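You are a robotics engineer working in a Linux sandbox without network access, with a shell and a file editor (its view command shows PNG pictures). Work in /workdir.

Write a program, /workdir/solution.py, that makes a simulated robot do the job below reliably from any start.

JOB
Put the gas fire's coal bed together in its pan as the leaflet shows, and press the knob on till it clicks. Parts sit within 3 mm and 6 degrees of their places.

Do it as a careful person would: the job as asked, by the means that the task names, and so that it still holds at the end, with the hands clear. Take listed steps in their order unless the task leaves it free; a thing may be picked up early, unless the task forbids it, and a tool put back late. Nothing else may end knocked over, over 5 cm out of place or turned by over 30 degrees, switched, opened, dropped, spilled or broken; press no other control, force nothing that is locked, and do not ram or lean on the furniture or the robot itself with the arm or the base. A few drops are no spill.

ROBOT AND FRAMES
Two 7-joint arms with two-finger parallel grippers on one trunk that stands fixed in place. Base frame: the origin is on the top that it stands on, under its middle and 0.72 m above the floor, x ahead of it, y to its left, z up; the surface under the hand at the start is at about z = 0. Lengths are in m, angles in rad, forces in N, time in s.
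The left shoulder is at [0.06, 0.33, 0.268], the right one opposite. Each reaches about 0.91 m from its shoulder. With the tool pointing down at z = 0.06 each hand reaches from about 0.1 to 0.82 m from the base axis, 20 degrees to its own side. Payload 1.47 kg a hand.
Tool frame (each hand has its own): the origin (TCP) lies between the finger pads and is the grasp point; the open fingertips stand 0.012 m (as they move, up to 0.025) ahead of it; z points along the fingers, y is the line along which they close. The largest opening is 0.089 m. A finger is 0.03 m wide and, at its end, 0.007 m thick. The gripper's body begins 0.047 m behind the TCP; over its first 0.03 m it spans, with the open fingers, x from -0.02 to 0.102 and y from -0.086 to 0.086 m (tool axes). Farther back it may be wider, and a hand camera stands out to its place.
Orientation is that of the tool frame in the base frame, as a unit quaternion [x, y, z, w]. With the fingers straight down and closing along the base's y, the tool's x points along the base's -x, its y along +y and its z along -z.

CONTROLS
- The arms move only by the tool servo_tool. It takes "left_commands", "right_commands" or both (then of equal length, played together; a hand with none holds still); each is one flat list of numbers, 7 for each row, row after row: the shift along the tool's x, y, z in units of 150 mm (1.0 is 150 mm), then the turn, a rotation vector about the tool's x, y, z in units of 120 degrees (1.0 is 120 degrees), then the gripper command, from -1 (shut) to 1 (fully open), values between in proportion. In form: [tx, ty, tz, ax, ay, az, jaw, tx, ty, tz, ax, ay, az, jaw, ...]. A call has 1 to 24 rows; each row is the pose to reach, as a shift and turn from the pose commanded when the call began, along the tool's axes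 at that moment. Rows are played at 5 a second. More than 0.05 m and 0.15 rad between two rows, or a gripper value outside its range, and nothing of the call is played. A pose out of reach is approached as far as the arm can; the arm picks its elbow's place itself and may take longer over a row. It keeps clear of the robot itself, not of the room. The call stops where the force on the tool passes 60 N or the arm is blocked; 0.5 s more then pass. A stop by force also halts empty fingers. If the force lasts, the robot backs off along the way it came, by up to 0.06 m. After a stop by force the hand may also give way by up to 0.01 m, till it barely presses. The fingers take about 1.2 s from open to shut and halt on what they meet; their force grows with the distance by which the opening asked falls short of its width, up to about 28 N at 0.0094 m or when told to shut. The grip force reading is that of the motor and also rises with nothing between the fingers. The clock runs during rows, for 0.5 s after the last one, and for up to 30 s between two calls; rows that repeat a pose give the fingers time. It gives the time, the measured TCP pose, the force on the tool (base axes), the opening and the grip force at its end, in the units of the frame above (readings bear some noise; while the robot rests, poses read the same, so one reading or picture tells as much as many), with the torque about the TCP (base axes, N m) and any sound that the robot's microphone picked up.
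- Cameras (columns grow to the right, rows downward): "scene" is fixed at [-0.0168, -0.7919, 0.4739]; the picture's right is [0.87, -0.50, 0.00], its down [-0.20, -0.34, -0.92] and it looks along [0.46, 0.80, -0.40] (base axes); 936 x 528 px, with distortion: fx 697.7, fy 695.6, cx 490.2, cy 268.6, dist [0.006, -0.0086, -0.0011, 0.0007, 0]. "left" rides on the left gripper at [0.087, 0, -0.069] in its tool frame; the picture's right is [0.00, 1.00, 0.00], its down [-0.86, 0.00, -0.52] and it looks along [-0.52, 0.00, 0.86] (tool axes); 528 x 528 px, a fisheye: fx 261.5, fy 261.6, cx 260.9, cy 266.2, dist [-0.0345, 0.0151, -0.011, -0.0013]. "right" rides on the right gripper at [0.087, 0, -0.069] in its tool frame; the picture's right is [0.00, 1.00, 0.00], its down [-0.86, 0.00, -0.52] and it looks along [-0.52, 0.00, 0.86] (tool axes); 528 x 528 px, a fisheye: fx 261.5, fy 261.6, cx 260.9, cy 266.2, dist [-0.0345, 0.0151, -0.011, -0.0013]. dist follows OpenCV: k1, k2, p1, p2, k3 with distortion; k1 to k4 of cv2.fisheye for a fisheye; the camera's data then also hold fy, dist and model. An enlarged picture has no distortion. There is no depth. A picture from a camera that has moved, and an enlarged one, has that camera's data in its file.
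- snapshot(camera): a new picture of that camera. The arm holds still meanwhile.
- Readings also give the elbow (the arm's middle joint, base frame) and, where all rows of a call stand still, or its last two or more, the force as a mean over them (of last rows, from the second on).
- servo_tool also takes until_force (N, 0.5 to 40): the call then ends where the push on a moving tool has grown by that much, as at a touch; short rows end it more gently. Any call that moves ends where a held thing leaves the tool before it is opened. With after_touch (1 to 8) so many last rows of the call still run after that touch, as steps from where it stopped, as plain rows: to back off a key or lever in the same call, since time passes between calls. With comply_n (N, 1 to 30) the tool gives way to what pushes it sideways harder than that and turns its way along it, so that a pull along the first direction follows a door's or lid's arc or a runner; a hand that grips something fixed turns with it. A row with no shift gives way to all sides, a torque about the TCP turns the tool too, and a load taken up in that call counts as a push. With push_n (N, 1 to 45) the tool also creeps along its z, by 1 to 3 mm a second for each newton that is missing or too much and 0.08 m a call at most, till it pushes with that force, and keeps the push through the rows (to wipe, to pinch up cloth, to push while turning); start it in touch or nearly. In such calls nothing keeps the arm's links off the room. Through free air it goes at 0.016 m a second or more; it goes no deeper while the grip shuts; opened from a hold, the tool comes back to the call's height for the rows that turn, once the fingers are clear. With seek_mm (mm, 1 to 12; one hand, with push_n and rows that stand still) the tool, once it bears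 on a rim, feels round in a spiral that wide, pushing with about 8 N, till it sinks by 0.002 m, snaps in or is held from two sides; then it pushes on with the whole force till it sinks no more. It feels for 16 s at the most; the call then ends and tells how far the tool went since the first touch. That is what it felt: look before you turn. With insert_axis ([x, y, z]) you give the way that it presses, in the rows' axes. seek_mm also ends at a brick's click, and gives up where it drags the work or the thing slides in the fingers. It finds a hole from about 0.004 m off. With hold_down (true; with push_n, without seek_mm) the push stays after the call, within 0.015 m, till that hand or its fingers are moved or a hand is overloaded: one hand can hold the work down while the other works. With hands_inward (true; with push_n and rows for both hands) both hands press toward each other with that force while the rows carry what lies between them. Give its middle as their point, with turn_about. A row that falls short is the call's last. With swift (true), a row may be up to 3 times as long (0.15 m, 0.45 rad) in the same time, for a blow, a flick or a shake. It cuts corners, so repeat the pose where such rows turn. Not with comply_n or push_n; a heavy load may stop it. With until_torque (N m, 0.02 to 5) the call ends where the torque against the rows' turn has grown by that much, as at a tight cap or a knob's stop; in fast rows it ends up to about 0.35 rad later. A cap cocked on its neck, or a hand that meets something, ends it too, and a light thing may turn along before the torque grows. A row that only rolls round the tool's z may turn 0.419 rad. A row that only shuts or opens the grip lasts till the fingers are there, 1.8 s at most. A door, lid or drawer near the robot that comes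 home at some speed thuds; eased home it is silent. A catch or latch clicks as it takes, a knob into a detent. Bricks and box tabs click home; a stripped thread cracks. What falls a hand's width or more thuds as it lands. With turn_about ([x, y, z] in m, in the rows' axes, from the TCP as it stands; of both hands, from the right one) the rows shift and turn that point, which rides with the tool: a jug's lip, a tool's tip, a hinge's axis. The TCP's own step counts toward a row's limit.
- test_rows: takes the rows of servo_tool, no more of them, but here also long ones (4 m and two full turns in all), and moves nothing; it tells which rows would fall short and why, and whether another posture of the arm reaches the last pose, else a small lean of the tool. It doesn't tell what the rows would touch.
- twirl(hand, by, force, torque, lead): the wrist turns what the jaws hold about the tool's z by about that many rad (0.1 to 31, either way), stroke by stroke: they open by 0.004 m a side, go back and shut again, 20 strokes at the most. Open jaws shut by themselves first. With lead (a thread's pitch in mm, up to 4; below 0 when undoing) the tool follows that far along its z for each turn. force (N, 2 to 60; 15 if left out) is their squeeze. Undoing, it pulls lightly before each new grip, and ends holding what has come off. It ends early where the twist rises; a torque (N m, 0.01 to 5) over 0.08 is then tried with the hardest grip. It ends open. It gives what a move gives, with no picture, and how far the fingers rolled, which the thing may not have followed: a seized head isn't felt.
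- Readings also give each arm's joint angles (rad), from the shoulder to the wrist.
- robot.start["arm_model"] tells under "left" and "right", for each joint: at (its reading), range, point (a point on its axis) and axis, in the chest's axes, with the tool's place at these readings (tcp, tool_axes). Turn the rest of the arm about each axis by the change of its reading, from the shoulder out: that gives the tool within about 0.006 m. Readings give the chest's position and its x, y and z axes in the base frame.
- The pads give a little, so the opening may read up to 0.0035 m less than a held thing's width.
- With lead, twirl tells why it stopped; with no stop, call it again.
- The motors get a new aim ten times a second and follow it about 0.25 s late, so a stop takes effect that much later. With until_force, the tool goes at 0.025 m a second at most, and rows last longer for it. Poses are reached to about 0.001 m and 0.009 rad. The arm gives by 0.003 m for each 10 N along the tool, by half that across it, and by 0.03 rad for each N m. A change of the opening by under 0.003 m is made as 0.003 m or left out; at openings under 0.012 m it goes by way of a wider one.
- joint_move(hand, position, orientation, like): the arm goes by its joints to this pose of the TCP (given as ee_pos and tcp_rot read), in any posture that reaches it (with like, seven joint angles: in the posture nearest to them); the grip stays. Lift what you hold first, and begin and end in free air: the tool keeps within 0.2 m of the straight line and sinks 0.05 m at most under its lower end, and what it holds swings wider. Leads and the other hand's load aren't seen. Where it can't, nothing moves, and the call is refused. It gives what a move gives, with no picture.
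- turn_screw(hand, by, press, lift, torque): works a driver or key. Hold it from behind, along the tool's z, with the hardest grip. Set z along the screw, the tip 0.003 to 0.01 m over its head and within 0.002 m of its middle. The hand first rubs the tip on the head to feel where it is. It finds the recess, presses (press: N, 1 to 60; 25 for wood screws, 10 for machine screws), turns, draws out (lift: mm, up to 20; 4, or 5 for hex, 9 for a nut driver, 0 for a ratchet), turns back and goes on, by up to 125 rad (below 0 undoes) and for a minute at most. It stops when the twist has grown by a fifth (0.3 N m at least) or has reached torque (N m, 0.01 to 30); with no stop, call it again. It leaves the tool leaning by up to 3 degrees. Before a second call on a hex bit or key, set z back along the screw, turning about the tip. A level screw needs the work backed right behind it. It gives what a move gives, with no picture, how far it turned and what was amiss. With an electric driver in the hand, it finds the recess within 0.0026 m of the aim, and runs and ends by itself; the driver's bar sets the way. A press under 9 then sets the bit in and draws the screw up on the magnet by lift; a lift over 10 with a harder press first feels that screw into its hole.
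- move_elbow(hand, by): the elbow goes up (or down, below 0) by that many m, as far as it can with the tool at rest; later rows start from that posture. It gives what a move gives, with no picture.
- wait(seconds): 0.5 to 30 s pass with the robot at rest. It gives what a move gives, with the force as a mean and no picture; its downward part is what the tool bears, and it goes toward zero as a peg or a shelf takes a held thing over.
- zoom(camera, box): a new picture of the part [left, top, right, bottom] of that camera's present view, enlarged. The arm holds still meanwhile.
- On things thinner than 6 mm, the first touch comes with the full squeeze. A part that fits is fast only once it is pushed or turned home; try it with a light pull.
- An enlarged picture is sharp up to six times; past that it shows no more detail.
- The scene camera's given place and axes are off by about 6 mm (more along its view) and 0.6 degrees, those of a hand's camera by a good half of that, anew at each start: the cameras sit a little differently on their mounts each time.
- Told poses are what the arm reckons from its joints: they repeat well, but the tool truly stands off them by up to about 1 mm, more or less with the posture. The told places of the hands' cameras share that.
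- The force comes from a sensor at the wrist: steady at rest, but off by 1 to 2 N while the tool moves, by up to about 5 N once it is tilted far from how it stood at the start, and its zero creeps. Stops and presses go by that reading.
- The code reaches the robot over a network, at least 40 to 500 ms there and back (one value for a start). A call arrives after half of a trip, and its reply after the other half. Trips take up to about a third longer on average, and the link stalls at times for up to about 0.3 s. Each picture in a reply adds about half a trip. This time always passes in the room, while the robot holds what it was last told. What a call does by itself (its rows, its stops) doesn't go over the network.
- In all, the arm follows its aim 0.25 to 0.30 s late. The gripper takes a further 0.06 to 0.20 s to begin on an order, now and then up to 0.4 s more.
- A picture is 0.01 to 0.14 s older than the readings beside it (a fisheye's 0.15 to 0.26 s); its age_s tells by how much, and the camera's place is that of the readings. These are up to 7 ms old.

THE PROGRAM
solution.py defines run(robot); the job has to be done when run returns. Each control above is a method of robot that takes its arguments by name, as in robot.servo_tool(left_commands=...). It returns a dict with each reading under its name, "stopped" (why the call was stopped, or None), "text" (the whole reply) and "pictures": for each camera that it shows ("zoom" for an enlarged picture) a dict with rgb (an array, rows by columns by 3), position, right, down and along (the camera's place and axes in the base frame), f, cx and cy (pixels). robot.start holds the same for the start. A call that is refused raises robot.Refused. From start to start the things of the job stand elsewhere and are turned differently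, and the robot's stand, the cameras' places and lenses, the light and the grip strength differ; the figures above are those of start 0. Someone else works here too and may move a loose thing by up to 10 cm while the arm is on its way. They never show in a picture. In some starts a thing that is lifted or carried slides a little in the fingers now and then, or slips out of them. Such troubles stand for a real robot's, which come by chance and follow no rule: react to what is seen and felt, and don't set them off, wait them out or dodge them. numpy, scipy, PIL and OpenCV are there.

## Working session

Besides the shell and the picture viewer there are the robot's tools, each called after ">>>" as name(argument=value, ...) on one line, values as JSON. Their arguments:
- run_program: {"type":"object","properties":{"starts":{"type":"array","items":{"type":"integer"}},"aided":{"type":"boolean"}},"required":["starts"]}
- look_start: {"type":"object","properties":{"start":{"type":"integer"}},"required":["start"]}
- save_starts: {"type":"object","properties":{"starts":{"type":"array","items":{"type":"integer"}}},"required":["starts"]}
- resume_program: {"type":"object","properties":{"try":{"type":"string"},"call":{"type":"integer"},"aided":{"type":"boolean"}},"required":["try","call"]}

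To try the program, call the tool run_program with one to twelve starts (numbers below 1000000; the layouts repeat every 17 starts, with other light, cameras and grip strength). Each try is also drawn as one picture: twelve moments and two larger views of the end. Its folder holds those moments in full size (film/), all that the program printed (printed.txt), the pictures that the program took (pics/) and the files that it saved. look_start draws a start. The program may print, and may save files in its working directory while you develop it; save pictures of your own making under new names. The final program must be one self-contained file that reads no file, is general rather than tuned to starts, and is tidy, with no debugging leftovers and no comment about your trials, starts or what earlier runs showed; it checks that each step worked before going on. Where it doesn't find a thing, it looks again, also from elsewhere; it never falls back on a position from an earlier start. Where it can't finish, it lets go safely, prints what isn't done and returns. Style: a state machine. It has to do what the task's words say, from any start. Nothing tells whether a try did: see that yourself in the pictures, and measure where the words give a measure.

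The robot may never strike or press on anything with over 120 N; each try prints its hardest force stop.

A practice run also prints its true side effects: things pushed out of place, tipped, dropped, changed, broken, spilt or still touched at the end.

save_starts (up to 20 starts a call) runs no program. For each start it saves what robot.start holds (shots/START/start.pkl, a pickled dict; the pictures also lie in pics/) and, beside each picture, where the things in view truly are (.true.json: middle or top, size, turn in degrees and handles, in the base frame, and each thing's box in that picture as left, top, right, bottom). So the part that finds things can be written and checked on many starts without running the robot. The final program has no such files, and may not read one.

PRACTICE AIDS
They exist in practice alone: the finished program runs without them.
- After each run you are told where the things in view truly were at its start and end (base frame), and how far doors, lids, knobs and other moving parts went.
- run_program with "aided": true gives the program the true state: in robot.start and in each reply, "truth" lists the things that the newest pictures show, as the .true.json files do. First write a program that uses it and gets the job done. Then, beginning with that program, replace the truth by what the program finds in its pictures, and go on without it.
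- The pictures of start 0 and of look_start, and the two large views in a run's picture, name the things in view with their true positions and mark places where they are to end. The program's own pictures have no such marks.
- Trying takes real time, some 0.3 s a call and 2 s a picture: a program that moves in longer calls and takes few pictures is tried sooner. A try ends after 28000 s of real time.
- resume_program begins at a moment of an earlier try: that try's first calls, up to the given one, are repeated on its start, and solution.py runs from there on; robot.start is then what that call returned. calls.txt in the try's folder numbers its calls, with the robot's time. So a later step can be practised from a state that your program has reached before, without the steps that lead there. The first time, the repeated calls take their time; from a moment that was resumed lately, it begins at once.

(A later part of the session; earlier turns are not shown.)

View /workdir/runs/002_start1/pics/000_scene.png

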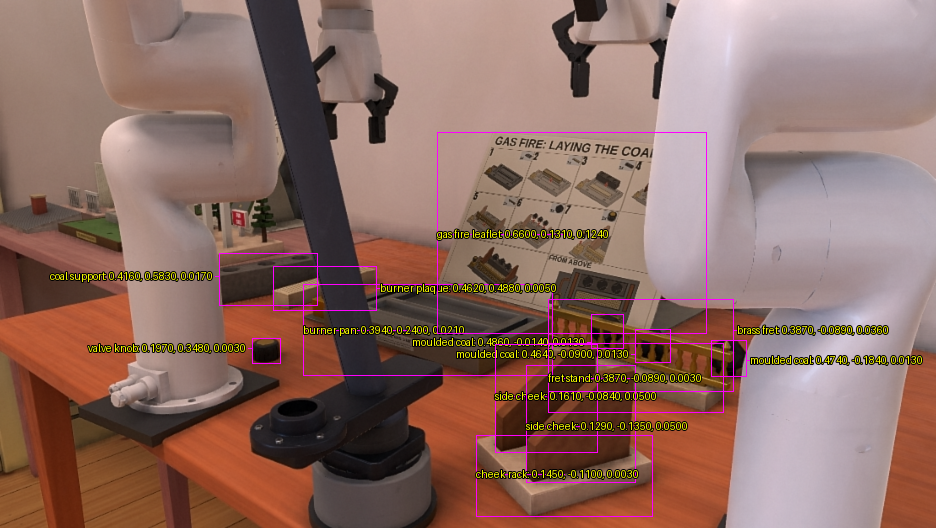

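View /workdir/runs/002_start1/pics/000_left.png

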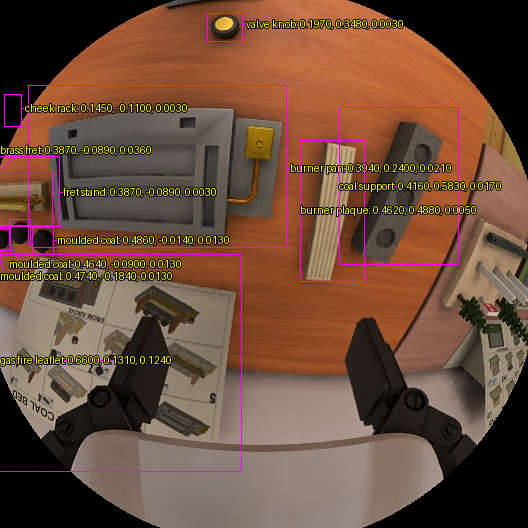

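```bash
cd /workdir; cat > tab.py <<'E'
import json,glob,pickle,numpy as np
for s in range(17):
    T={}
    for c in ['scene','left','right']:
        for t in json.load(open(f'shots/{s}/pics/000_{c}.true.json'))['things']:
            T[(t['name'],tuple(t['centre']))]=t
    st=pickle.load(open(f'shots/{s}/start.pkl','rb'))
    print('== start',s,'L',st['left_ee_pos'],st['left_tcp_rot'],'R',st['right_ee_pos'],st['right_tcp_rot'],'scene',st['pictures']['scene']['position'], st['left_joint angles'], st['right_joint angles'])
    for k in sorted(T):
        t=T[k]; print('   ',t['name'].ljust(18),t['centre'],t['size'],t['yaw'],t['tilt'],t['foot_top_z'],{a:b for a,b in t.items() if a not in('name','centre','size','yaw','tilt','foot_top_z','box')})
E
python3 tab.py
```

```text
== start 0 L [0.342, 0.1907, 0.3433] [0.001, 1.0, 0.0, 0.0] R [0.3785, -0.1002, 0.3114] [0.0, 1.0, 0.0, 0.0] scene [-0.0168 -0.7919  0.4739] [1.155, -0.654, -0.482, 2.208, -0.286, 1.532, -2.368] [0.833, -0.297, -0.18, 2.101, -0.054, 1.335, -2.466]
    brass fret         [0.405, -0.153, 0.044] [0.25, 0.01, 0.073] -83.0 0 [0.008, 0.081] {}
    burner pan         [0.352, 0.175, 0.029] [0.35, 0.17, 0.058] -90.0 0 [0.0, 0.058] {}
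    burner plaque      [0.28, 0.391, 0.013] [0.2, 0.038, 0.026] 5.0 0 [0.0, 0.026] {}
    cheek rack         [0.292, -0.346, 0.011] [0.11, 0.13, 0.022] -66.0 0 [0.0, 0.022] {}
    coal support       [0.326, 0.517, 0.025] [0.2, 0.05, 0.05] 1.0 0 [0.0, 0.05] {}
    fret stand         [0.405, -0.153, 0.011] [0.22, 0.05, 0.022] -83.0 0 [0.0, 0.022] {}
    gas fire leaflet   [0.576, 0.269, 0.132] [0.42, 0.193, 0.265] -81.0 0 [0.0, 0.265] {}
    moulded coal       [0.515, -0.075, 0.021] [0.047, 0.047, 0.042] 14.0 0 [0.0, 0.042] {}
    moulded coal       [0.554, 0.003, 0.021] [0.047, 0.047, 0.042] -82.0 0 [0.0, 0.042] {}
    moulded coal       [0.612, -0.206, 0.021] [0.047, 0.047, 0.042] 86.0 0 [0.0, 0.042] {}
    side cheek         [0.28, -0.318, 0.058] [0.014, 0.104, 0.1] -66.0 0 [0.008, 0.108] {}
    side cheek         [0.304, -0.373, 0.058] [0.014, 0.104, 0.1] -66.0 0 [0.008, 0.108] {}
    valve knob         [0.161, 0.267, 0.011] [0.034, 0.034, 0.022] -156.0 0 [0.0, 0.022] {}
== start 1 L [0.4338, 0.3928, 0.2709] [0.001, 1.0, 0.0, 0.0] R [0.3875, -0.0535, 0.3468] [0.0, 1.0, 0.0, 0.0] scene [-0.422  -0.3773  0.3609] [-0.815, -0.4, 0.56, 2.246, 0.22, 1.244, 2.777] [0.637, -0.169, 0.058, 1.881, 0.009, 1.428, -2.449]
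    brass fret         [0.387, -0.089, 0.036] [0.25, 0.01, 0.073] -100.0 0 [0.0, 0.073] {}
    burner pan         [0.394, 0.24, 0.021] [0.35, 0.17, 0.058] -96.0 0 [-0.008, 0.05] {}
    burner plaque      [0.462, 0.488, 0.005] [0.2, 0.038, 0.026] -4.0 0 [-0.008, 0.018] {}
    cheek rack         [0.145, -0.11, 0.003] [0.11, 0.13, 0.022] -122.0 0 [-0.008, 0.014] {}
    coal support       [0.416, 0.583, 0.017] [0.2, 0.05, 0.05] -17.0 0 [-0.008, 0.042] {}
    fret stand         [0.387, -0.089, 0.003] [0.22, 0.05, 0.022] -100.0 0 [-0.008, 0.014] {}
    gas fire leaflet   [0.66, 0.131, 0.124] [0.42, 0.193, 0.265] -100.0 0 [-0.008, 0.257] {}
    moulded coal       [0.464, -0.09, 0.013] [0.047, 0.047, 0.042] -9.0 0 [-0.008, 0.034] {}
    moulded coal       [0.474, -0.184, 0.013] [0.047, 0.047, 0.042] 65.0 0 [-0.008, 0.034] {}
    moulded coal       [0.486, -0.014, 0.013] [0.047, 0.047, 0.042] -101.0 0 [-0.008, 0.034] {}
    side cheek         [0.129, -0.135, 0.05] [0.014, 0.104, 0.1] -122.0 0 [0.0, 0.1] {}
    side cheek         [0.161, -0.084, 0.05] [0.014, 0.104, 0.1] -122.0 0 [0.0, 0.1] {}
    valve knob         [0.197, 0.348, 0.003] [0.034, 0.034, 0.022] 150.0 0 [-0.008, 0.014] {}
== start 2 L [0.3782, 0.0996, 0.3421] [-0.001, 1.0, 0.0, 0.0] R [0.4203, -0.1942, 0.2838] [0.0, 1.0, 0.0, 0.0] scene [0.0524 0.9322 0.3502] [0.888, -0.298, -0.222, 2.011, -0.065, 1.422, -2.452] [1.148, -0.415, -0.668, 2.192, -0.264, 1.293, -2.545]
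    brass fret         [0.43, -0.232, 0.036] [0.25, 0.01, 0.073] -79.0 0 [0.0, 0.073] {}
    burner pan         [0.371, 0.121, 0.021] [0.35, 0.17, 0.058] -81.0 0 [-0.008, 0.05] {}
    burner plaque      [0.297, 0.357, 0.005] [0.2, 0.038, 0.026] 21.0 0 [-0.008, 0.018] {}
    cheek rack         [0.265, -0.403, 0.003] [0.11, 0.13, 0.022] -62.0 0 [-0.008, 0.014] {}
    coal support       [0.243, 0.451, 0.017] [0.2, 0.05, 0.05] 13.0 0 [-0.008, 0.042] {}
    fret stand         [0.43, -0.232, 0.003] [0.22, 0.05, 0.022] -79.0 0 [-0.008, 0.014] {}
    gas fire leaflet   [0.591, 0.162, 0.124] [0.42, 0.193, 0.265] -89.0 0 [-0.008, 0.257] {}
    moulded coal       [0.513, -0.193, 0.013] [0.047, 0.047, 0.042] -4.0 0 [-0.008, 0.034] {}
    moulded coal       [0.552, -0.107, 0.013] [0.047, 0.047, 0.042] -82.0 0 [-0.008, 0.034] {}
    moulded coal       [0.57, -0.259, 0.013] [0.047, 0.047, 0.042] 26.0 0 [-0.008, 0.034] {}
    side cheek         [0.251, -0.376, 0.05] [0.014, 0.104, 0.1] -62.0 0 [0.0, 0.1] {}
    side cheek         [0.279, -0.429, 0.05] [0.014, 0.104, 0.1] -62.0 0 [0.0, 0.1] {}
    valve knob         [0.198, 0.258, 0.003] [0.034, 0.034, 0.022] -148.0 0 [-0.008, 0.014] {}
== start 3 L [0.3611, 0.151, 0.3506] [0.001, 1.0, 0.0, 0.001] R [0.412, -0.2113, 0.2898] [0.0, 1.0, -0.001, 0.0] scene [0.0268 0.9398 0.3833] [0.873, -0.45, -0.258, 2.107, -0.112, 1.473, -2.492] [1.136, -0.48, -0.665, 2.213, -0.3, 1.33, -2.538]
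    brass fret         [0.343, -0.238, 0.04] [0.25, 0.01, 0.073] -100.0 0 [0.003, 0.076] {}
    burner pan         [0.336, 0.118, 0.024] [0.35, 0.17, 0.058] -97.0 0 [-0.005, 0.053] {}
    burner plaque      [0.326, 0.341, 0.008] [0.2, 0.038, 0.026] -7.0 0 [-0.005, 0.021] {}
    cheek rack         [0.192, -0.388, 0.006] [0.11, 0.13, 0.022] -113.0 0 [-0.005, 0.017] {}
    coal support       [0.216, 0.455, 0.02] [0.2, 0.05, 0.05] 6.0 0 [-0.005, 0.045] {}
    fret stand         [0.343, -0.238, 0.006] [0.22, 0.05, 0.022] -100.0 0 [-0.005, 0.017] {}
    gas fire leaflet   [0.598, 0.126, 0.128] [0.42, 0.193, 0.265] -89.0 0 [-0.005, 0.26] {}
    moulded coal       [0.481, -0.138, 0.016] [0.047, 0.047, 0.042] -84.0 0 [-0.005, 0.038] {}
    moulded coal       [0.501, -0.218, 0.016] [0.047, 0.047, 0.042] -1.0 0 [-0.005, 0.038] {}
    moulded coal       [0.517, -0.32, 0.016] [0.047, 0.047, 0.042] 34.0 0 [-0.005, 0.038] {}
    side cheek         [0.18, -0.415, 0.053] [0.014, 0.104, 0.1] -113.0 0 [0.003, 0.103] {}
    side cheek         [0.204, -0.36, 0.053] [0.014, 0.104, 0.1] -113.0 0 [0.003, 0.103] {}
    valve knob         [0.214, 0.267, 0.006] [0.034, 0.034, 0.022] -169.0 0 [-0.005, 0.017] {}
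== start 4 L [0.4591, 0.4477, 0.2662] [-0.001, 1.0, 0.0, 0.0] R [0.3839, -0.0772, 0.3477] [0.0, 1.0, 0.0, 0.0] scene [0.2486 1.0672 0.5228] [-0.88, -0.239, 0.543, 2.143, 0.131, 1.206, 2.745] [0.733, -0.229, -0.061, 1.937, -0.014, 1.433, -2.468]
    brass fret         [0.371, -0.113, 0.041] [0.25, 0.01, 0.073] -98.0 0 [0.004, 0.077] {}
    burner pan         [0.441, 0.219, 0.025] [0.35, 0.17, 0.058] -98.0 0 [-0.004, 0.054] {}
    burner plaque      [0.335, 0.487, 0.009] [0.2, 0.038, 0.026] -11.0 0 [-0.004, 0.022] {}
    cheek rack         [0.175, -0.1, 0.007] [0.11, 0.13, 0.022] -84.0 0 [-0.004, 0.018] {}
    coal support       [0.449, 0.573, 0.021] [0.2, 0.05, 0.05] -23.0 0 [-0.004, 0.046] {}
    fret stand         [0.371, -0.113, 0.007] [0.22, 0.05, 0.022] -98.0 0 [-0.004, 0.018] {}
    gas fire leaflet   [0.661, 0.227, 0.129] [0.42, 0.193, 0.265] -97.0 0 [-0.004, 0.261] {}
    moulded coal       [0.455, -0.082, 0.017] [0.047, 0.047, 0.042] -8.0 0 [-0.004, 0.039] {}
    moulded coal       [0.46, -0.018, 0.017] [0.047, 0.047, 0.042] -100.0 0 [-0.004, 0.039] {}
    moulded coal       [0.596, -0.106, 0.017] [0.047, 0.047, 0.042] 44.0 0 [-0.004, 0.039] {}
    short pine tree    [0.595, 0.772, 0.072] [0.046, 0.046, 0.135] -99.0 0 [0.004, 0.139] {}
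    side cheek         [0.172, -0.07, 0.054] [0.014, 0.104, 0.1] -84.0 0 [0.004, 0.104] {}
    side cheek         [0.178, -0.13, 0.054] [0.014, 0.104, 0.1] -84.0 0 [0.004, 0.104] {}
    valve knob         [0.264, 0.323, 0.007] [0.034, 0.034, 0.022] 137.0 0 [-0.004, 0.018] {}
    verandah post      [0.523, 0.799, 0.075] [0.014, 0.014, 0.142] -99.0 0 [0.004, 0.146] {}
== start 5 L [0.4615, -0.0381, 0.217] [0.001, 1.0, 0.0, 0.0] R [0.1862, -0.7097, 0.2936] [0.0, 1.0, 0.001, 0.0] scene [0.1364 0.6875 0.5211] [0.634, 0.258, 0.12, 1.751, -0.033, 1.134, -2.377] [-1.208, -0.265, -0.037, 2.126, -0.009, 1.281, 1.901]
    brass fret         [0.366, -0.482, 0.035] [0.25, 0.01, 0.073] -96.0 0 [-0.001, 0.072] {}
    burner pan         [0.426, -0.137, 0.02] [0.35, 0.17, 0.058] -89.0 0 [-0.009, 0.049] {}
    burner plaque      [0.312, 0.112, 0.004] [0.2, 0.038, 0.026] -9.0 0 [-0.009, 0.017] {}
    cedar slat         [0.27, -0.994, 0.067] [0.034, 0.007, 0.138] -94.0 0 [-0.001, 0.136] {}
    cedar slat         [0.315, -0.997, 0.067] [0.034, 0.007, 0.138] -94.0 0 [-0.001, 0.136] {}
    cedar slat         [0.36, -1.0, 0.067] [0.034, 0.007, 0.138] -94.0 0 [-0.001, 0.136] {}
    cheek rack         [0.228, -0.55, 0.002] [0.11, 0.13, 0.022] -86.0 0 [-0.009, 0.013] {}
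    coal support       [0.253, 0.221, 0.016] [0.2, 0.05, 0.05] -22.0 0 [-0.009, 0.041] {}
    fret stand         [0.366, -0.482, 0.002] [0.22, 0.05, 0.022] -96.0 0 [-0.009, 0.013] {}
    gas fire leaflet   [0.647, -0.104, 0.123] [0.42, 0.193, 0.265] -94.0 0 [-0.009, 0.256] {}
    moulded coal       [0.465, -0.432, 0.012] [0.047, 0.047, 0.042] -6.0 0 [-0.009, 0.033] {}
    moulded coal       [0.484, -0.534, 0.012] [0.047, 0.047, 0.042] 27.0 0 [-0.009, 0.033] {}
    moulded coal       [0.536, -0.374, 0.012] [0.047, 0.047, 0.042] -83.0 0 [-0.009, 0.033] {}
    side cheek         [0.226, -0.52, 0.049] [0.014, 0.104, 0.1] -86.0 0 [-0.001, 0.099] {}
    side cheek         [0.231, -0.58, 0.049] [0.014, 0.104, 0.1] -86.0 0 [-0.001, 0.099] {}
    valve knob         [0.219, 0.0, 0.002] [0.034, 0.034, 0.022] -167.0 0 [-0.009, 0.013] {}
== start 6 L [0.4497, 0.1091, 0.2804] [-0.001, 1.0, 0.0, 0.0] R [0.427, -0.2577, 0.2511] [0.0, 1.0, 0.0, 0.0] scene [-0.3693 -1.5757  0.5221] [0.597, -0.099, -0.077, 2.0, -0.009, 1.241, -2.618] [1.506, -0.796, -1.019, 2.265, -0.665, 1.408, -2.36]
    brass fret         [0.373, -0.275, 0.038] [0.25, 0.01, 0.073] -90.0 0 [0.001, 0.074] {}
    burner pan         [0.37, 0.088, 0.022] [0.35, 0.17, 0.058] -96.0 0 [-0.007, 0.051] {}
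    burner plaque      [0.344, 0.308, 0.006] [0.2, 0.038, 0.026] -3.0 0 [-0.007, 0.019] {}
    cheek rack         [0.221, -0.444, 0.004] [0.11, 0.13, 0.022] -118.0 0 [-0.007, 0.015] {}
    coal support       [0.242, 0.411, 0.018] [0.2, 0.05, 0.05] 18.0 0 [-0.007, 0.043] {}
    fret stand         [0.373, -0.275, 0.004] [0.22, 0.05, 0.022] -90.0 0 [-0.007, 0.015] {}
    gas fire leaflet   [0.64, 0.08, 0.126] [0.42, 0.193, 0.265] -92.0 0 [-0.007, 0.259] {}
    moulded coal       [0.456, -0.177, 0.015] [0.047, 0.047, 0.042] -13.0 0 [-0.007, 0.036] {}
    moulded coal       [0.463, -0.274, 0.015] [0.047, 0.047, 0.042] 23.0 0 [-0.007, 0.036] {}
    moulded coal       [0.535, -0.18, 0.015] [0.047, 0.047, 0.042] -111.0 0 [-0.007, 0.036] {}
    side cheek         [0.206, -0.471, 0.051] [0.014, 0.104, 0.1] -118.0 0 [0.001, 0.101] {}
    side cheek         [0.235, -0.418, 0.051] [0.014, 0.104, 0.1] -118.0 0 [0.001, 0.101] {}
    valve knob         [0.133, 0.161, 0.004] [0.034, 0.034, 0.022] 169.0 0 [-0.007, 0.015] {}
== start 7 L [0.3873, 0.0577, 0.3179] [-0.001, 1.0, 0.0, 0.001] R [0.4198, -0.3301, 0.2482] [0.001, 1.0, 0.0, 0.0] scene [ 0.066  -0.9519  0.3504] [0.609, -0.183, 0.079, 1.979, 0.014, 1.342, -2.459] [1.253, -0.813, -0.972, 2.316, -0.654, 1.405, -2.552]
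    brass fret         [0.357, -0.278, 0.044] [0.25, 0.01, 0.073] -96.0 0 [0.008, 0.081] {}
    burner pan         [0.355, 0.042, 0.029] [0.35, 0.17, 0.058] -96.0 0 [0.0, 0.058] {}
    burner plaque      [0.344, 0.278, 0.013] [0.2, 0.038, 0.026] -6.0 0 [0.0, 0.026] {}
    cheek rack         [0.182, -0.426, 0.011] [0.11, 0.13, 0.022] -101.0 0 [0.0, 0.022] {}
    coal support       [0.371, 0.398, 0.025] [0.2, 0.05, 0.05] -4.0 0 [0.0, 0.05] {}
    fret stand         [0.357, -0.278, 0.011] [0.22, 0.05, 0.022] -96.0 0 [0.0, 0.022] {}
    gas fire leaflet   [0.605, 0.027, 0.132] [0.42, 0.193, 0.265] -89.0 0 [0.0, 0.265] {}
    moulded coal       [0.459, -0.227, 0.021] [0.047, 0.047, 0.042] -98.0 0 [0.0, 0.042] {}
    moulded coal       [0.47, -0.412, 0.021] [0.047, 0.047, 0.042] 70.0 0 [0.0, 0.042] {}
    moulded coal       [0.543, -0.255, 0.021] [0.047, 0.047, 0.042] -61.0 0 [0.0, 0.042] {}
    side cheek         [0.176, -0.455, 0.058] [0.014, 0.104, 0.1] -101.0 0 [0.008, 0.108] {}
    side cheek         [0.188, -0.396, 0.058] [0.014, 0.104, 0.1] -101.0 0 [0.008, 0.108] {}
    valve knob         [0.169, 0.119, 0.011] [0.034, 0.034, 0.022] 143.0 0 [0.0, 0.022] {}
== start 8 L [0.4208, 0.1933, 0.2873] [0.0, 1.0, 0.001, 0.0] R [0.417, -0.201, 0.2477] [0.0, 1.0, 0.001, 0.001] scene [-0.0805 -1.1004  0.6987] [1.26, -0.449, -0.749, 2.176, -0.312, 1.318, -2.499] [1.148, -0.428, -0.703, 2.297, -0.291, 1.192, -2.541]
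    brass fret         [0.393, -0.221, 0.04] [0.25, 0.01, 0.073] -88.0 0 [0.004, 0.077] {}
    burner pan         [0.367, 0.107, 0.025] [0.35, 0.17, 0.058] -79.0 0 [-0.004, 0.054] {}
    burner plaque      [0.328, 0.331, 0.009] [0.2, 0.038, 0.026] 5.0 0 [-0.004, 0.022] {}
    cheek rack         [0.231, -0.31, 0.007] [0.11, 0.13, 0.022] -102.0 0 [-0.004, 0.018] {}
    coal support       [0.278, 0.42, 0.021] [0.2, 0.05, 0.05] 23.0 0 [-0.004, 0.046] {}
    fret stand         [0.393, -0.221, 0.007] [0.22, 0.05, 0.022] -88.0 0 [-0.004, 0.018] {}
    gas fire leaflet   [0.595, 0.045, 0.128] [0.42, 0.193, 0.265] -82.0 0 [-0.004, 0.261] {}
    moulded coal       [0.471, -0.18, 0.017] [0.047, 0.047, 0.042] -14.0 0 [-0.004, 0.038] {}
    moulded coal       [0.472, -0.107, 0.017] [0.047, 0.047, 0.042] -79.0 0 [-0.004, 0.038] {}
    moulded coal       [0.554, -0.308, 0.017] [0.047, 0.047, 0.042] 84.0 0 [-0.004, 0.038] {}
    side cheek         [0.225, -0.339, 0.054] [0.014, 0.104, 0.1] -102.0 0 [0.004, 0.104] {}
    side cheek         [0.237, -0.281, 0.054] [0.014, 0.104, 0.1] -102.0 0 [0.004, 0.104] {}
    valve knob         [0.096, 0.172, 0.007] [0.034, 0.034, 0.022] 161.0 0 [-0.004, 0.018] {}
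== start 9 L [0.0684, 0.7305, 0.298] [0.0, 1.0, 0.0, 0.0] R [0.3866, 0.0636, 0.3351] [0.0, 1.0, 0.0, 0.0] scene [-0.7049  1.2775  0.4614] [-1.564, -0.265, 0.012, 2.115, 0.003, 1.292, 1.588] [0.787, 0.115, 0.099, 1.595, -0.012, 1.431, -2.255]
    brass fret         [0.361, -0.019, 0.042] [0.25, 0.01, 0.073] -70.0 0 [0.006, 0.079] {}
    burner pan         [0.295, 0.32, 0.027] [0.35, 0.17, 0.058] -66.0 0 [-0.002, 0.056] {}
    burner plaque      [0.164, 0.521, 0.011] [0.2, 0.038, 0.026] 13.0 0 [-0.002, 0.024] {}
    coal support       [0.091, 0.615, 0.023] [0.2, 0.05, 0.05] -12.0 0 [-0.002, 0.048] {}
    fret stand         [0.361, -0.019, 0.009] [0.22, 0.05, 0.022] -70.0 0 [-0.002, 0.02] {}
    fretwork beam      [0.087, 0.939, 0.028] [0.206, 0.016, 0.044] -77.0 0 [0.006, 0.05] {}
    moulded coal       [0.422, 0.108, 0.019] [0.047, 0.047, 0.042] -66.0 0 [-0.002, 0.04] {}
    moulded coal       [0.452, 0.021, 0.019] [0.047, 0.047, 0.042] -12.0 0 [-0.002, 0.04] {}
    moulded coal       [0.542, -0.074, 0.019] [0.047, 0.047, 0.042] 100.0 0 [-0.002, 0.04] {}
    sale sign          [0.223, 0.97, 0.043] [0.05, 0.009, 0.074] -77.0 0 [0.006, 0.08] {}
    short pine tree    [0.242, 0.887, 0.073] [0.046, 0.046, 0.135] -77.0 0 [0.006, 0.141] {}
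    side cheek         [0.137, -0.133, 0.056] [0.014, 0.104, 0.1] -97.0 0 [0.006, 0.106] {}
    side cheek         [0.144, -0.073, 0.056] [0.014, 0.104, 0.1] -97.0 0 [0.006, 0.106] {}
    valve knob         [0.111, 0.416, 0.009] [0.034, 0.034, 0.022] -153.0 0 [-0.002, 0.02] {}
    verandah post      [0.15, 0.954, 0.077] [0.014, 0.014, 0.142] -77.0 0 [0.006, 0.148] {}
    verandah post      [0.166, 0.885, 0.077] [0.014, 0.014, 0.142] -77.0 0 [0.006, 0.148] {}
== start 10 L [0.3875, 0.4232, 0.2972] [0.0, 1.0, 0.0, 0.0] R [0.5183, -0.0061, 0.3128] [0.0, 1.0, 0.0, -0.001] scene [0.0411 1.4386 0.4398] [-0.909, -0.552, 0.499, 2.283, 0.258, 1.361, 2.611] [0.3, 0.312, 0.391, 1.424, -0.117, 1.429, -2.452]
    brass fret         [0.386, -0.095, 0.035] [0.25, 0.01, 0.073] -94.0 0 [-0.001, 0.072] {}
    burner pan         [0.392, 0.279, 0.02] [0.35, 0.17, 0.058] -91.0 0 [-0.009, 0.049] {}
    burner plaque      [0.413, 0.51, 0.004] [0.2, 0.038, 0.026] -1.0 0 [-0.009, 0.017] {}
    cheek rack         [0.25, -0.088, 0.002] [0.11, 0.13, 0.022] -82.0 0 [-0.009, 0.013] {}
    coal support       [0.392, 0.611, 0.016] [0.2, 0.05, 0.05] -13.0 0 [-0.009, 0.041] {}
    fret stand         [0.386, -0.095, 0.002] [0.22, 0.05, 0.022] -94.0 0 [-0.009, 0.013] {}
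    gas fire leaflet   [0.623, 0.292, 0.123] [0.42, 0.193, 0.265] -95.0 0 [-0.009, 0.256] {}
    moulded coal       [0.497, -0.197, 0.012] [0.047, 0.047, 0.042] 35.0 0 [-0.009, 0.033] {}
    moulded coal       [0.54, 0.039, 0.012] [0.047, 0.047, 0.042] -107.0 0 [-0.009, 0.033] {}
    moulded coal       [0.589, -0.067, 0.012] [0.047, 0.047, 0.042] 11.0 0 [-0.009, 0.033] {}
    side cheek         [0.246, -0.058, 0.049] [0.014, 0.104, 0.1] -82.0 0 [-0.001, 0.099] {}
    side cheek         [0.254, -0.117, 0.049] [0.014, 0.104, 0.1] -82.0 0 [-0.001, 0.099] {}
    valve knob         [0.173, 0.389, 0.002] [0.034, 0.034, 0.022] 151.0 0 [-0.009, 0.013] {}
== start 11 L [0.4653, 0.3179, 0.2629] [-0.001, 1.0, -0.001, 0.0] R [0.46, -0.0512, 0.2426] [0.001, 1.0, 0.001, 0.0] scene [-0.06    1.3895  0.4945] [-1.105, -0.463, 0.972, 2.171, 0.398, 1.269, 2.833] [0.428, 0.051, 0.183, 1.941, -0.009, 1.15, -2.525]
    brass fret         [0.346, -0.146, 0.035] [0.25, 0.01, 0.073] -96.0 0 [-0.001, 0.072] {}
    burner pan         [0.38, 0.182, 0.02] [0.35, 0.17, 0.058] -87.0 0 [-0.009, 0.049] {}
    burner plaque      [0.297, 0.425, 0.004] [0.2, 0.038, 0.026] -6.0 0 [-0.009, 0.017] {}
    coal support       [0.256, 0.527, 0.016] [0.2, 0.05, 0.05] 1.0 0 [-0.009, 0.041] {}
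    fret stand         [0.346, -0.146, 0.002] [0.22, 0.05, 0.022] -96.0 0 [-0.009, 0.013] {}
    gas fire leaflet   [0.619, 0.167, 0.124] [0.42, 0.193, 0.265] -95.0 0 [-0.009, 0.256] {}
    moulded coal       [0.421, -0.147, 0.012] [0.047, 0.047, 0.042] -10.0 0 [-0.009, 0.033] {}
    moulded coal       [0.48, -0.08, 0.012] [0.047, 0.047, 0.042] -98.0 0 [-0.009, 0.033] {}
    moulded coal       [0.505, -0.244, 0.012] [0.047, 0.047, 0.042] 38.0 0 [-0.009, 0.033] {}
    valve knob         [0.235, 0.245, 0.002] [0.034, 0.034, 0.022] 179.0 0 [-0.009, 0.013] {}
== start 12 L [0.1084, 0.7271, 0.2779] [0.001, 1.0, -0.001, 0.0] R [0.4612, 0.0432, 0.2635] [0.0, 1.0, 0.001, 0.0] scene [ 0.0626 -0.6851  0.4408] [-1.396, -0.26, -0.047, 2.166, -0.012, 1.237, 1.702] [0.668, 0.244, 0.093, 1.634, -0.023, 1.264, -2.377]
    brass fret         [0.358, -0.111, 0.035] [0.25, 0.01, 0.073] -81.0 0 [-0.001, 0.072] {}
    burner pan         [0.335, 0.28, 0.02] [0.35, 0.17, 0.058] -99.0 0 [-0.009, 0.049] {}
    burner plaque      [0.248, 0.502, 0.004] [0.2, 0.038, 0.026] 6.0 0 [-0.009, 0.017] {}
    coal support       [0.266, 0.573, 0.016] [0.2, 0.05, 0.05] 1.0 0 [-0.009, 0.041] {}
    fret stand         [0.358, -0.111, 0.002] [0.22, 0.05, 0.022] -81.0 0 [-0.009, 0.013] {}
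    fretwork beam      [0.221, 0.922, 0.021] [0.206, 0.016, 0.044] -86.0 0 [-0.001, 0.043] {}
    gas fire leaflet   [0.571, 0.293, 0.123] [0.42, 0.193, 0.265] -86.0 0 [-0.009, 0.256] {}
    moulded coal       [0.437, -0.044, 0.012] [0.047, 0.047, 0.042] 9.0 0 [-0.009, 0.033] {}
    moulded coal       [0.473, 0.027, 0.012] [0.047, 0.047, 0.042] -79.0 0 [-0.009, 0.033] {}
    moulded coal       [0.482, -0.123, 0.012] [0.047, 0.047, 0.042] 32.0 0 [-0.009, 0.033] {}
    short pine tree    [0.367, 0.847, 0.066] [0.046, 0.046, 0.135] -86.0 0 [-0.001, 0.134] {}
    side cheek         [0.122, -0.158, 0.049] [0.014, 0.104, 0.1] -83.0 0 [-0.001, 0.099] {}
    side cheek         [0.129, -0.217, 0.049] [0.014, 0.104, 0.1] -83.0 0 [-0.001, 0.099] {}
    valve knob         [0.103, 0.409, 0.002] [0.034, 0.034, 0.022] 158.0 0 [-0.009, 0.013] {}
    verandah post      [0.286, 0.927, 0.07] [0.014, 0.014, 0.142] -86.0 0 [-0.001, 0.141] {}
    verandah post      [0.292, 0.857, 0.07] [0.014, 0.014, 0.142] -86.0 0 [-0.001, 0.141] {}
== start 13 L [0.2013, 0.7044, 0.3033] [-0.001, 1.0, 0.0, 0.0] R [0.4577, 0.0683, 0.2648] [0.0, 1.0, 0.0, 0.0] scene [-0.4358  1.3047  0.5811] [-1.176, -0.265, -0.03, 2.1, -0.007, 1.307, 1.939] [0.705, 0.3, 0.096, 1.555, -0.03, 1.29, -2.337]
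    brass fret         [0.412, -0.059, 0.035] [0.25, 0.01, 0.073] -86.0 0 [-0.002, 0.071] {}
    burner pan         [0.347, 0.287, 0.019] [0.35, 0.17, 0.058] -85.0 0 [-0.01, 0.048] {}
    burner plaque      [0.258, 0.529, 0.003] [0.2, 0.038, 0.026] 3.0 0 [-0.01, 0.016] {}
    coal support       [0.358, 0.668, 0.015] [0.2, 0.05, 0.05] 5.0 0 [-0.01, 0.04] {}
    fret stand         [0.412, -0.059, 0.001] [0.22, 0.05, 0.022] -86.0 0 [-0.01, 0.012] {}
    fretwork beam      [0.3, 0.956, 0.02] [0.206, 0.016, 0.044] -88.0 0 [-0.002, 0.042] {}
    gas fire leaflet   [0.576, 0.358, 0.123] [0.42, 0.193, 0.265] -89.0 0 [-0.01, 0.256] {}
    moulded coal       [0.537, -0.112, 0.011] [0.047, 0.047, 0.042] 91.0 0 [-0.01, 0.033] {}
    moulded coal       [0.545, 0.064, 0.011] [0.047, 0.047, 0.042] -105.0 0 [-0.01, 0.033] {}
    moulded coal       [0.564, -0.014, 0.011] [0.047, 0.047, 0.042] -30.0 0 [-0.01, 0.033] {}
    short pine tree    [0.444, 0.877, 0.066] [0.046, 0.046, 0.135] -88.0 0 [-0.002, 0.133] {}
    side cheek         [0.15, -0.052, 0.048] [0.014, 0.104, 0.1] -55.0 0 [-0.002, 0.098] {}
    side cheek         [0.184, -0.101, 0.048] [0.014, 0.104, 0.1] -55.0 0 [-0.002, 0.098] {}
    valve knob         [0.155, 0.34, 0.001] [0.034, 0.034, 0.022] -180.0 0 [-0.01, 0.012] {}
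    verandah post      [0.365, 0.958, 0.069] [0.014, 0.014, 0.142] -88.0 0 [-0.002, 0.14] {}
    verandah post      [0.368, 0.888, 0.069] [0.014, 0.014, 0.142] -88.0 0 [-0.002, 0.14] {}
== start 14 L [0.3793, 0.0967, 0.3011] [0.0, 1.0, 0.001, 0.0] R [0.4301, -0.2943, 0.3114] [0.0, 1.0, -0.002, -0.001] scene [0.0121 0.8392 0.5621] [0.955, -0.295, -0.283, 2.119, -0.084, 1.307, -2.435] [1.419, -0.782, -0.93, 2.121, -0.602, 1.564, -2.475]
    brass fret         [0.387, -0.271, 0.044] [0.25, 0.01, 0.073] -95.0 0 [0.007, 0.08] {}
    burner pan         [0.426, 0.06, 0.028] [0.35, 0.17, 0.058] -87.0 0 [-0.001, 0.057] {}
    burner plaque      [0.305, 0.298, 0.012] [0.2, 0.038, 0.026] -10.0 0 [-0.001, 0.025] {}
    cheek rack         [0.253, -0.381, 0.01] [0.11, 0.13, 0.022] -101.0 0 [-0.001, 0.021] {}
    coal support       [0.278, 0.416, 0.024] [0.2, 0.05, 0.05] -21.0 0 [-0.001, 0.049] {}
    fret stand         [0.387, -0.271, 0.01] [0.22, 0.05, 0.022] -95.0 0 [-0.001, 0.021] {}
    gas fire leaflet   [0.646, 0.042, 0.132] [0.42, 0.193, 0.265] -94.0 0 [-0.001, 0.265] {}
    moulded coal       [0.469, -0.266, 0.02] [0.047, 0.047, 0.042] -24.0 0 [-0.001, 0.042] {}
    moulded coal       [0.523, -0.199, 0.02] [0.047, 0.047, 0.042] -96.0 0 [-0.001, 0.042] {}
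    moulded coal       [0.566, -0.329, 0.02] [0.047, 0.047, 0.042] 48.0 0 [-0.001, 0.042] {}
    side cheek         [0.248, -0.411, 0.057] [0.014, 0.104, 0.1] -101.0 0 [0.007, 0.107] {}
    side cheek         [0.259, -0.352, 0.057] [0.014, 0.104, 0.1] -101.0 0 [0.007, 0.107] {}
    valve knob         [0.229, 0.164, 0.01] [0.034, 0.034, 0.022] 153.0 0 [-0.001, 0.021] {}
== start 15 L [0.3782, 0.1041, 0.3221] [-0.001, 1.0, 0.0, 0.001] R [0.4281, -0.176, 0.3043] [0.0, 1.0, 0.0, 0.0] scene [0.0764 0.938  0.3829] [0.871, -0.309, -0.215, 2.079, -0.068, 1.367, -2.459] [1.15, -0.351, -0.644, 2.096, -0.215, 1.335, -2.555]
    brass fret         [0.359, -0.214, 0.041] [0.25, 0.01, 0.073] -94.0 0 [0.004, 0.077] {}
    burner pan         [0.347, 0.107, 0.025] [0.35, 0.17, 0.058] -91.0 0 [-0.004, 0.054] {}
    burner plaque      [0.283, 0.363, 0.009] [0.2, 0.038, 0.026] 2.0 0 [-0.004, 0.022] {}
    cheek rack         [0.315, -0.414, 0.007] [0.11, 0.13, 0.022] -87.0 0 [-0.004, 0.018] {}
    coal support       [0.356, 0.472, 0.021] [0.2, 0.05, 0.05] 3.0 0 [-0.004, 0.046] {}
    fret stand         [0.359, -0.214, 0.007] [0.22, 0.05, 0.022] -94.0 0 [-0.004, 0.018] {}
    gas fire leaflet   [0.608, 0.158, 0.129] [0.42, 0.193, 0.265] -94.0 0 [-0.004, 0.261] {}
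    moulded coal       [0.473, -0.312, 0.017] [0.047, 0.047, 0.042] 83.0 0 [-0.004, 0.039] {}
    moulded coal       [0.478, -0.108, 0.017] [0.047, 0.047, 0.042] -103.0 0 [-0.004, 0.039] {}
    moulded coal       [0.575, -0.159, 0.017] [0.047, 0.047, 0.042] -49.0 0 [-0.004, 0.039] {}
    side cheek         [0.313, -0.384, 0.054] [0.014, 0.104, 0.1] -87.0 0 [0.004, 0.104] {}
    side cheek         [0.316, -0.444, 0.054] [0.014, 0.104, 0.1] -87.0 0 [0.004, 0.104] {}
    valve knob         [0.212, 0.231, 0.007] [0.034, 0.034, 0.022] -177.0 0 [-0.004, 0.018] {}
== start 16 L [0.4228, 0.4818, 0.2412] [-0.001, 1.0, 0.0, 0.0] R [0.462, 0.0251, 0.3117] [0.0, 1.0, 0.0, 0.0] scene [-0.0795  1.1514  0.3647] [-1.332, -0.407, 0.829, 2.265, 0.323, 1.178, 2.471] [0.576, 0.202, 0.169, 1.555, -0.035, 1.388, -2.395]
    brass fret         [0.379, -0.07, 0.036] [0.25, 0.01, 0.073] -90.0 0 [-0.001, 0.072] {}
    burner pan         [0.38, 0.289, 0.02] [0.35, 0.17, 0.058] -97.0 0 [-0.009, 0.049] {}
    burner plaque      [0.28, 0.535, 0.004] [0.2, 0.038, 0.026] -4.0 0 [-0.009, 0.017] {}
    cheek rack         [0.194, -0.054, 0.002] [0.11, 0.13, 0.022] -120.0 0 [-0.009, 0.013] {}
    coal support       [0.304, 0.664, 0.016] [0.2, 0.05, 0.05] 35.0 0 [-0.009, 0.041] {}
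    fret stand         [0.379, -0.07, 0.002] [0.22, 0.05, 0.022] -90.0 0 [-0.009, 0.013] {}
    gas fire leaflet   [0.624, 0.332, 0.124] [0.42, 0.193, 0.265] -90.0 0 [-0.009, 0.257] {}
    moulded coal       [0.497, 0.059, 0.013] [0.047, 0.047, 0.042] -83.0 0 [-0.009, 0.034] {}
    moulded coal       [0.501, -0.008, 0.013] [0.047, 0.047, 0.042] 2.0 0 [-0.009, 0.034] {}
    moulded coal       [0.506, -0.098, 0.013] [0.047, 0.047, 0.042] 81.0 0 [-0.009, 0.034] {}
    short pine tree    [0.472, 0.871, 0.067] [0.046, 0.046, 0.135] -90.0 0 [-0.001, 0.134] {}
    side cheek         [0.179, -0.08, 0.049] [0.014, 0.104, 0.1] -120.0 0 [-0.001, 0.099] {}
    side cheek         [0.209, -0.028, 0.049] [0.014, 0.104, 0.1] -120.0 0 [-0.001, 0.099] {}
    valve knob         [0.217, 0.306, 0.002] [0.034, 0.034, 0.022] -140.0 0 [-0.009, 0.013] {}
    verandah post      [0.397, 0.886, 0.07] [0.014, 0.014, 0.142] -90.0 0 [-0.001, 0.141] {}
```

```bash
cd /workdir; mkdir -p v; cat > mont.py <<'E'
import pickle,numpy as np,cv2
from PIL import Image
for cam in ['scene','left','right']:
    ims=[]
    for s in range(17):
        st=pickle.load(open(f'shots/{s}/start.pkl','rb'))
        im=st['pictures'][cam]['rgb'].copy()
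        cv2.putText(im,str(s),(10,30),0,1,(255,255,0),2)
        ims.append(im)
    ims.append(np.zeros_like(ims[0]))
    n=3 if cam=='scene' else 6
    M=np.vstack([np.hstack(ims[i:i+n]) for i in range(0,18,n)])
    sc=0.6
    Image.fromarray(cv2.resize(M,None,fx=sc,fy=sc,interpolation=cv2.INTER_AREA)).save(f'v/m_{cam}.png')
E
python3 mont.py
```

```text
(no output)
```

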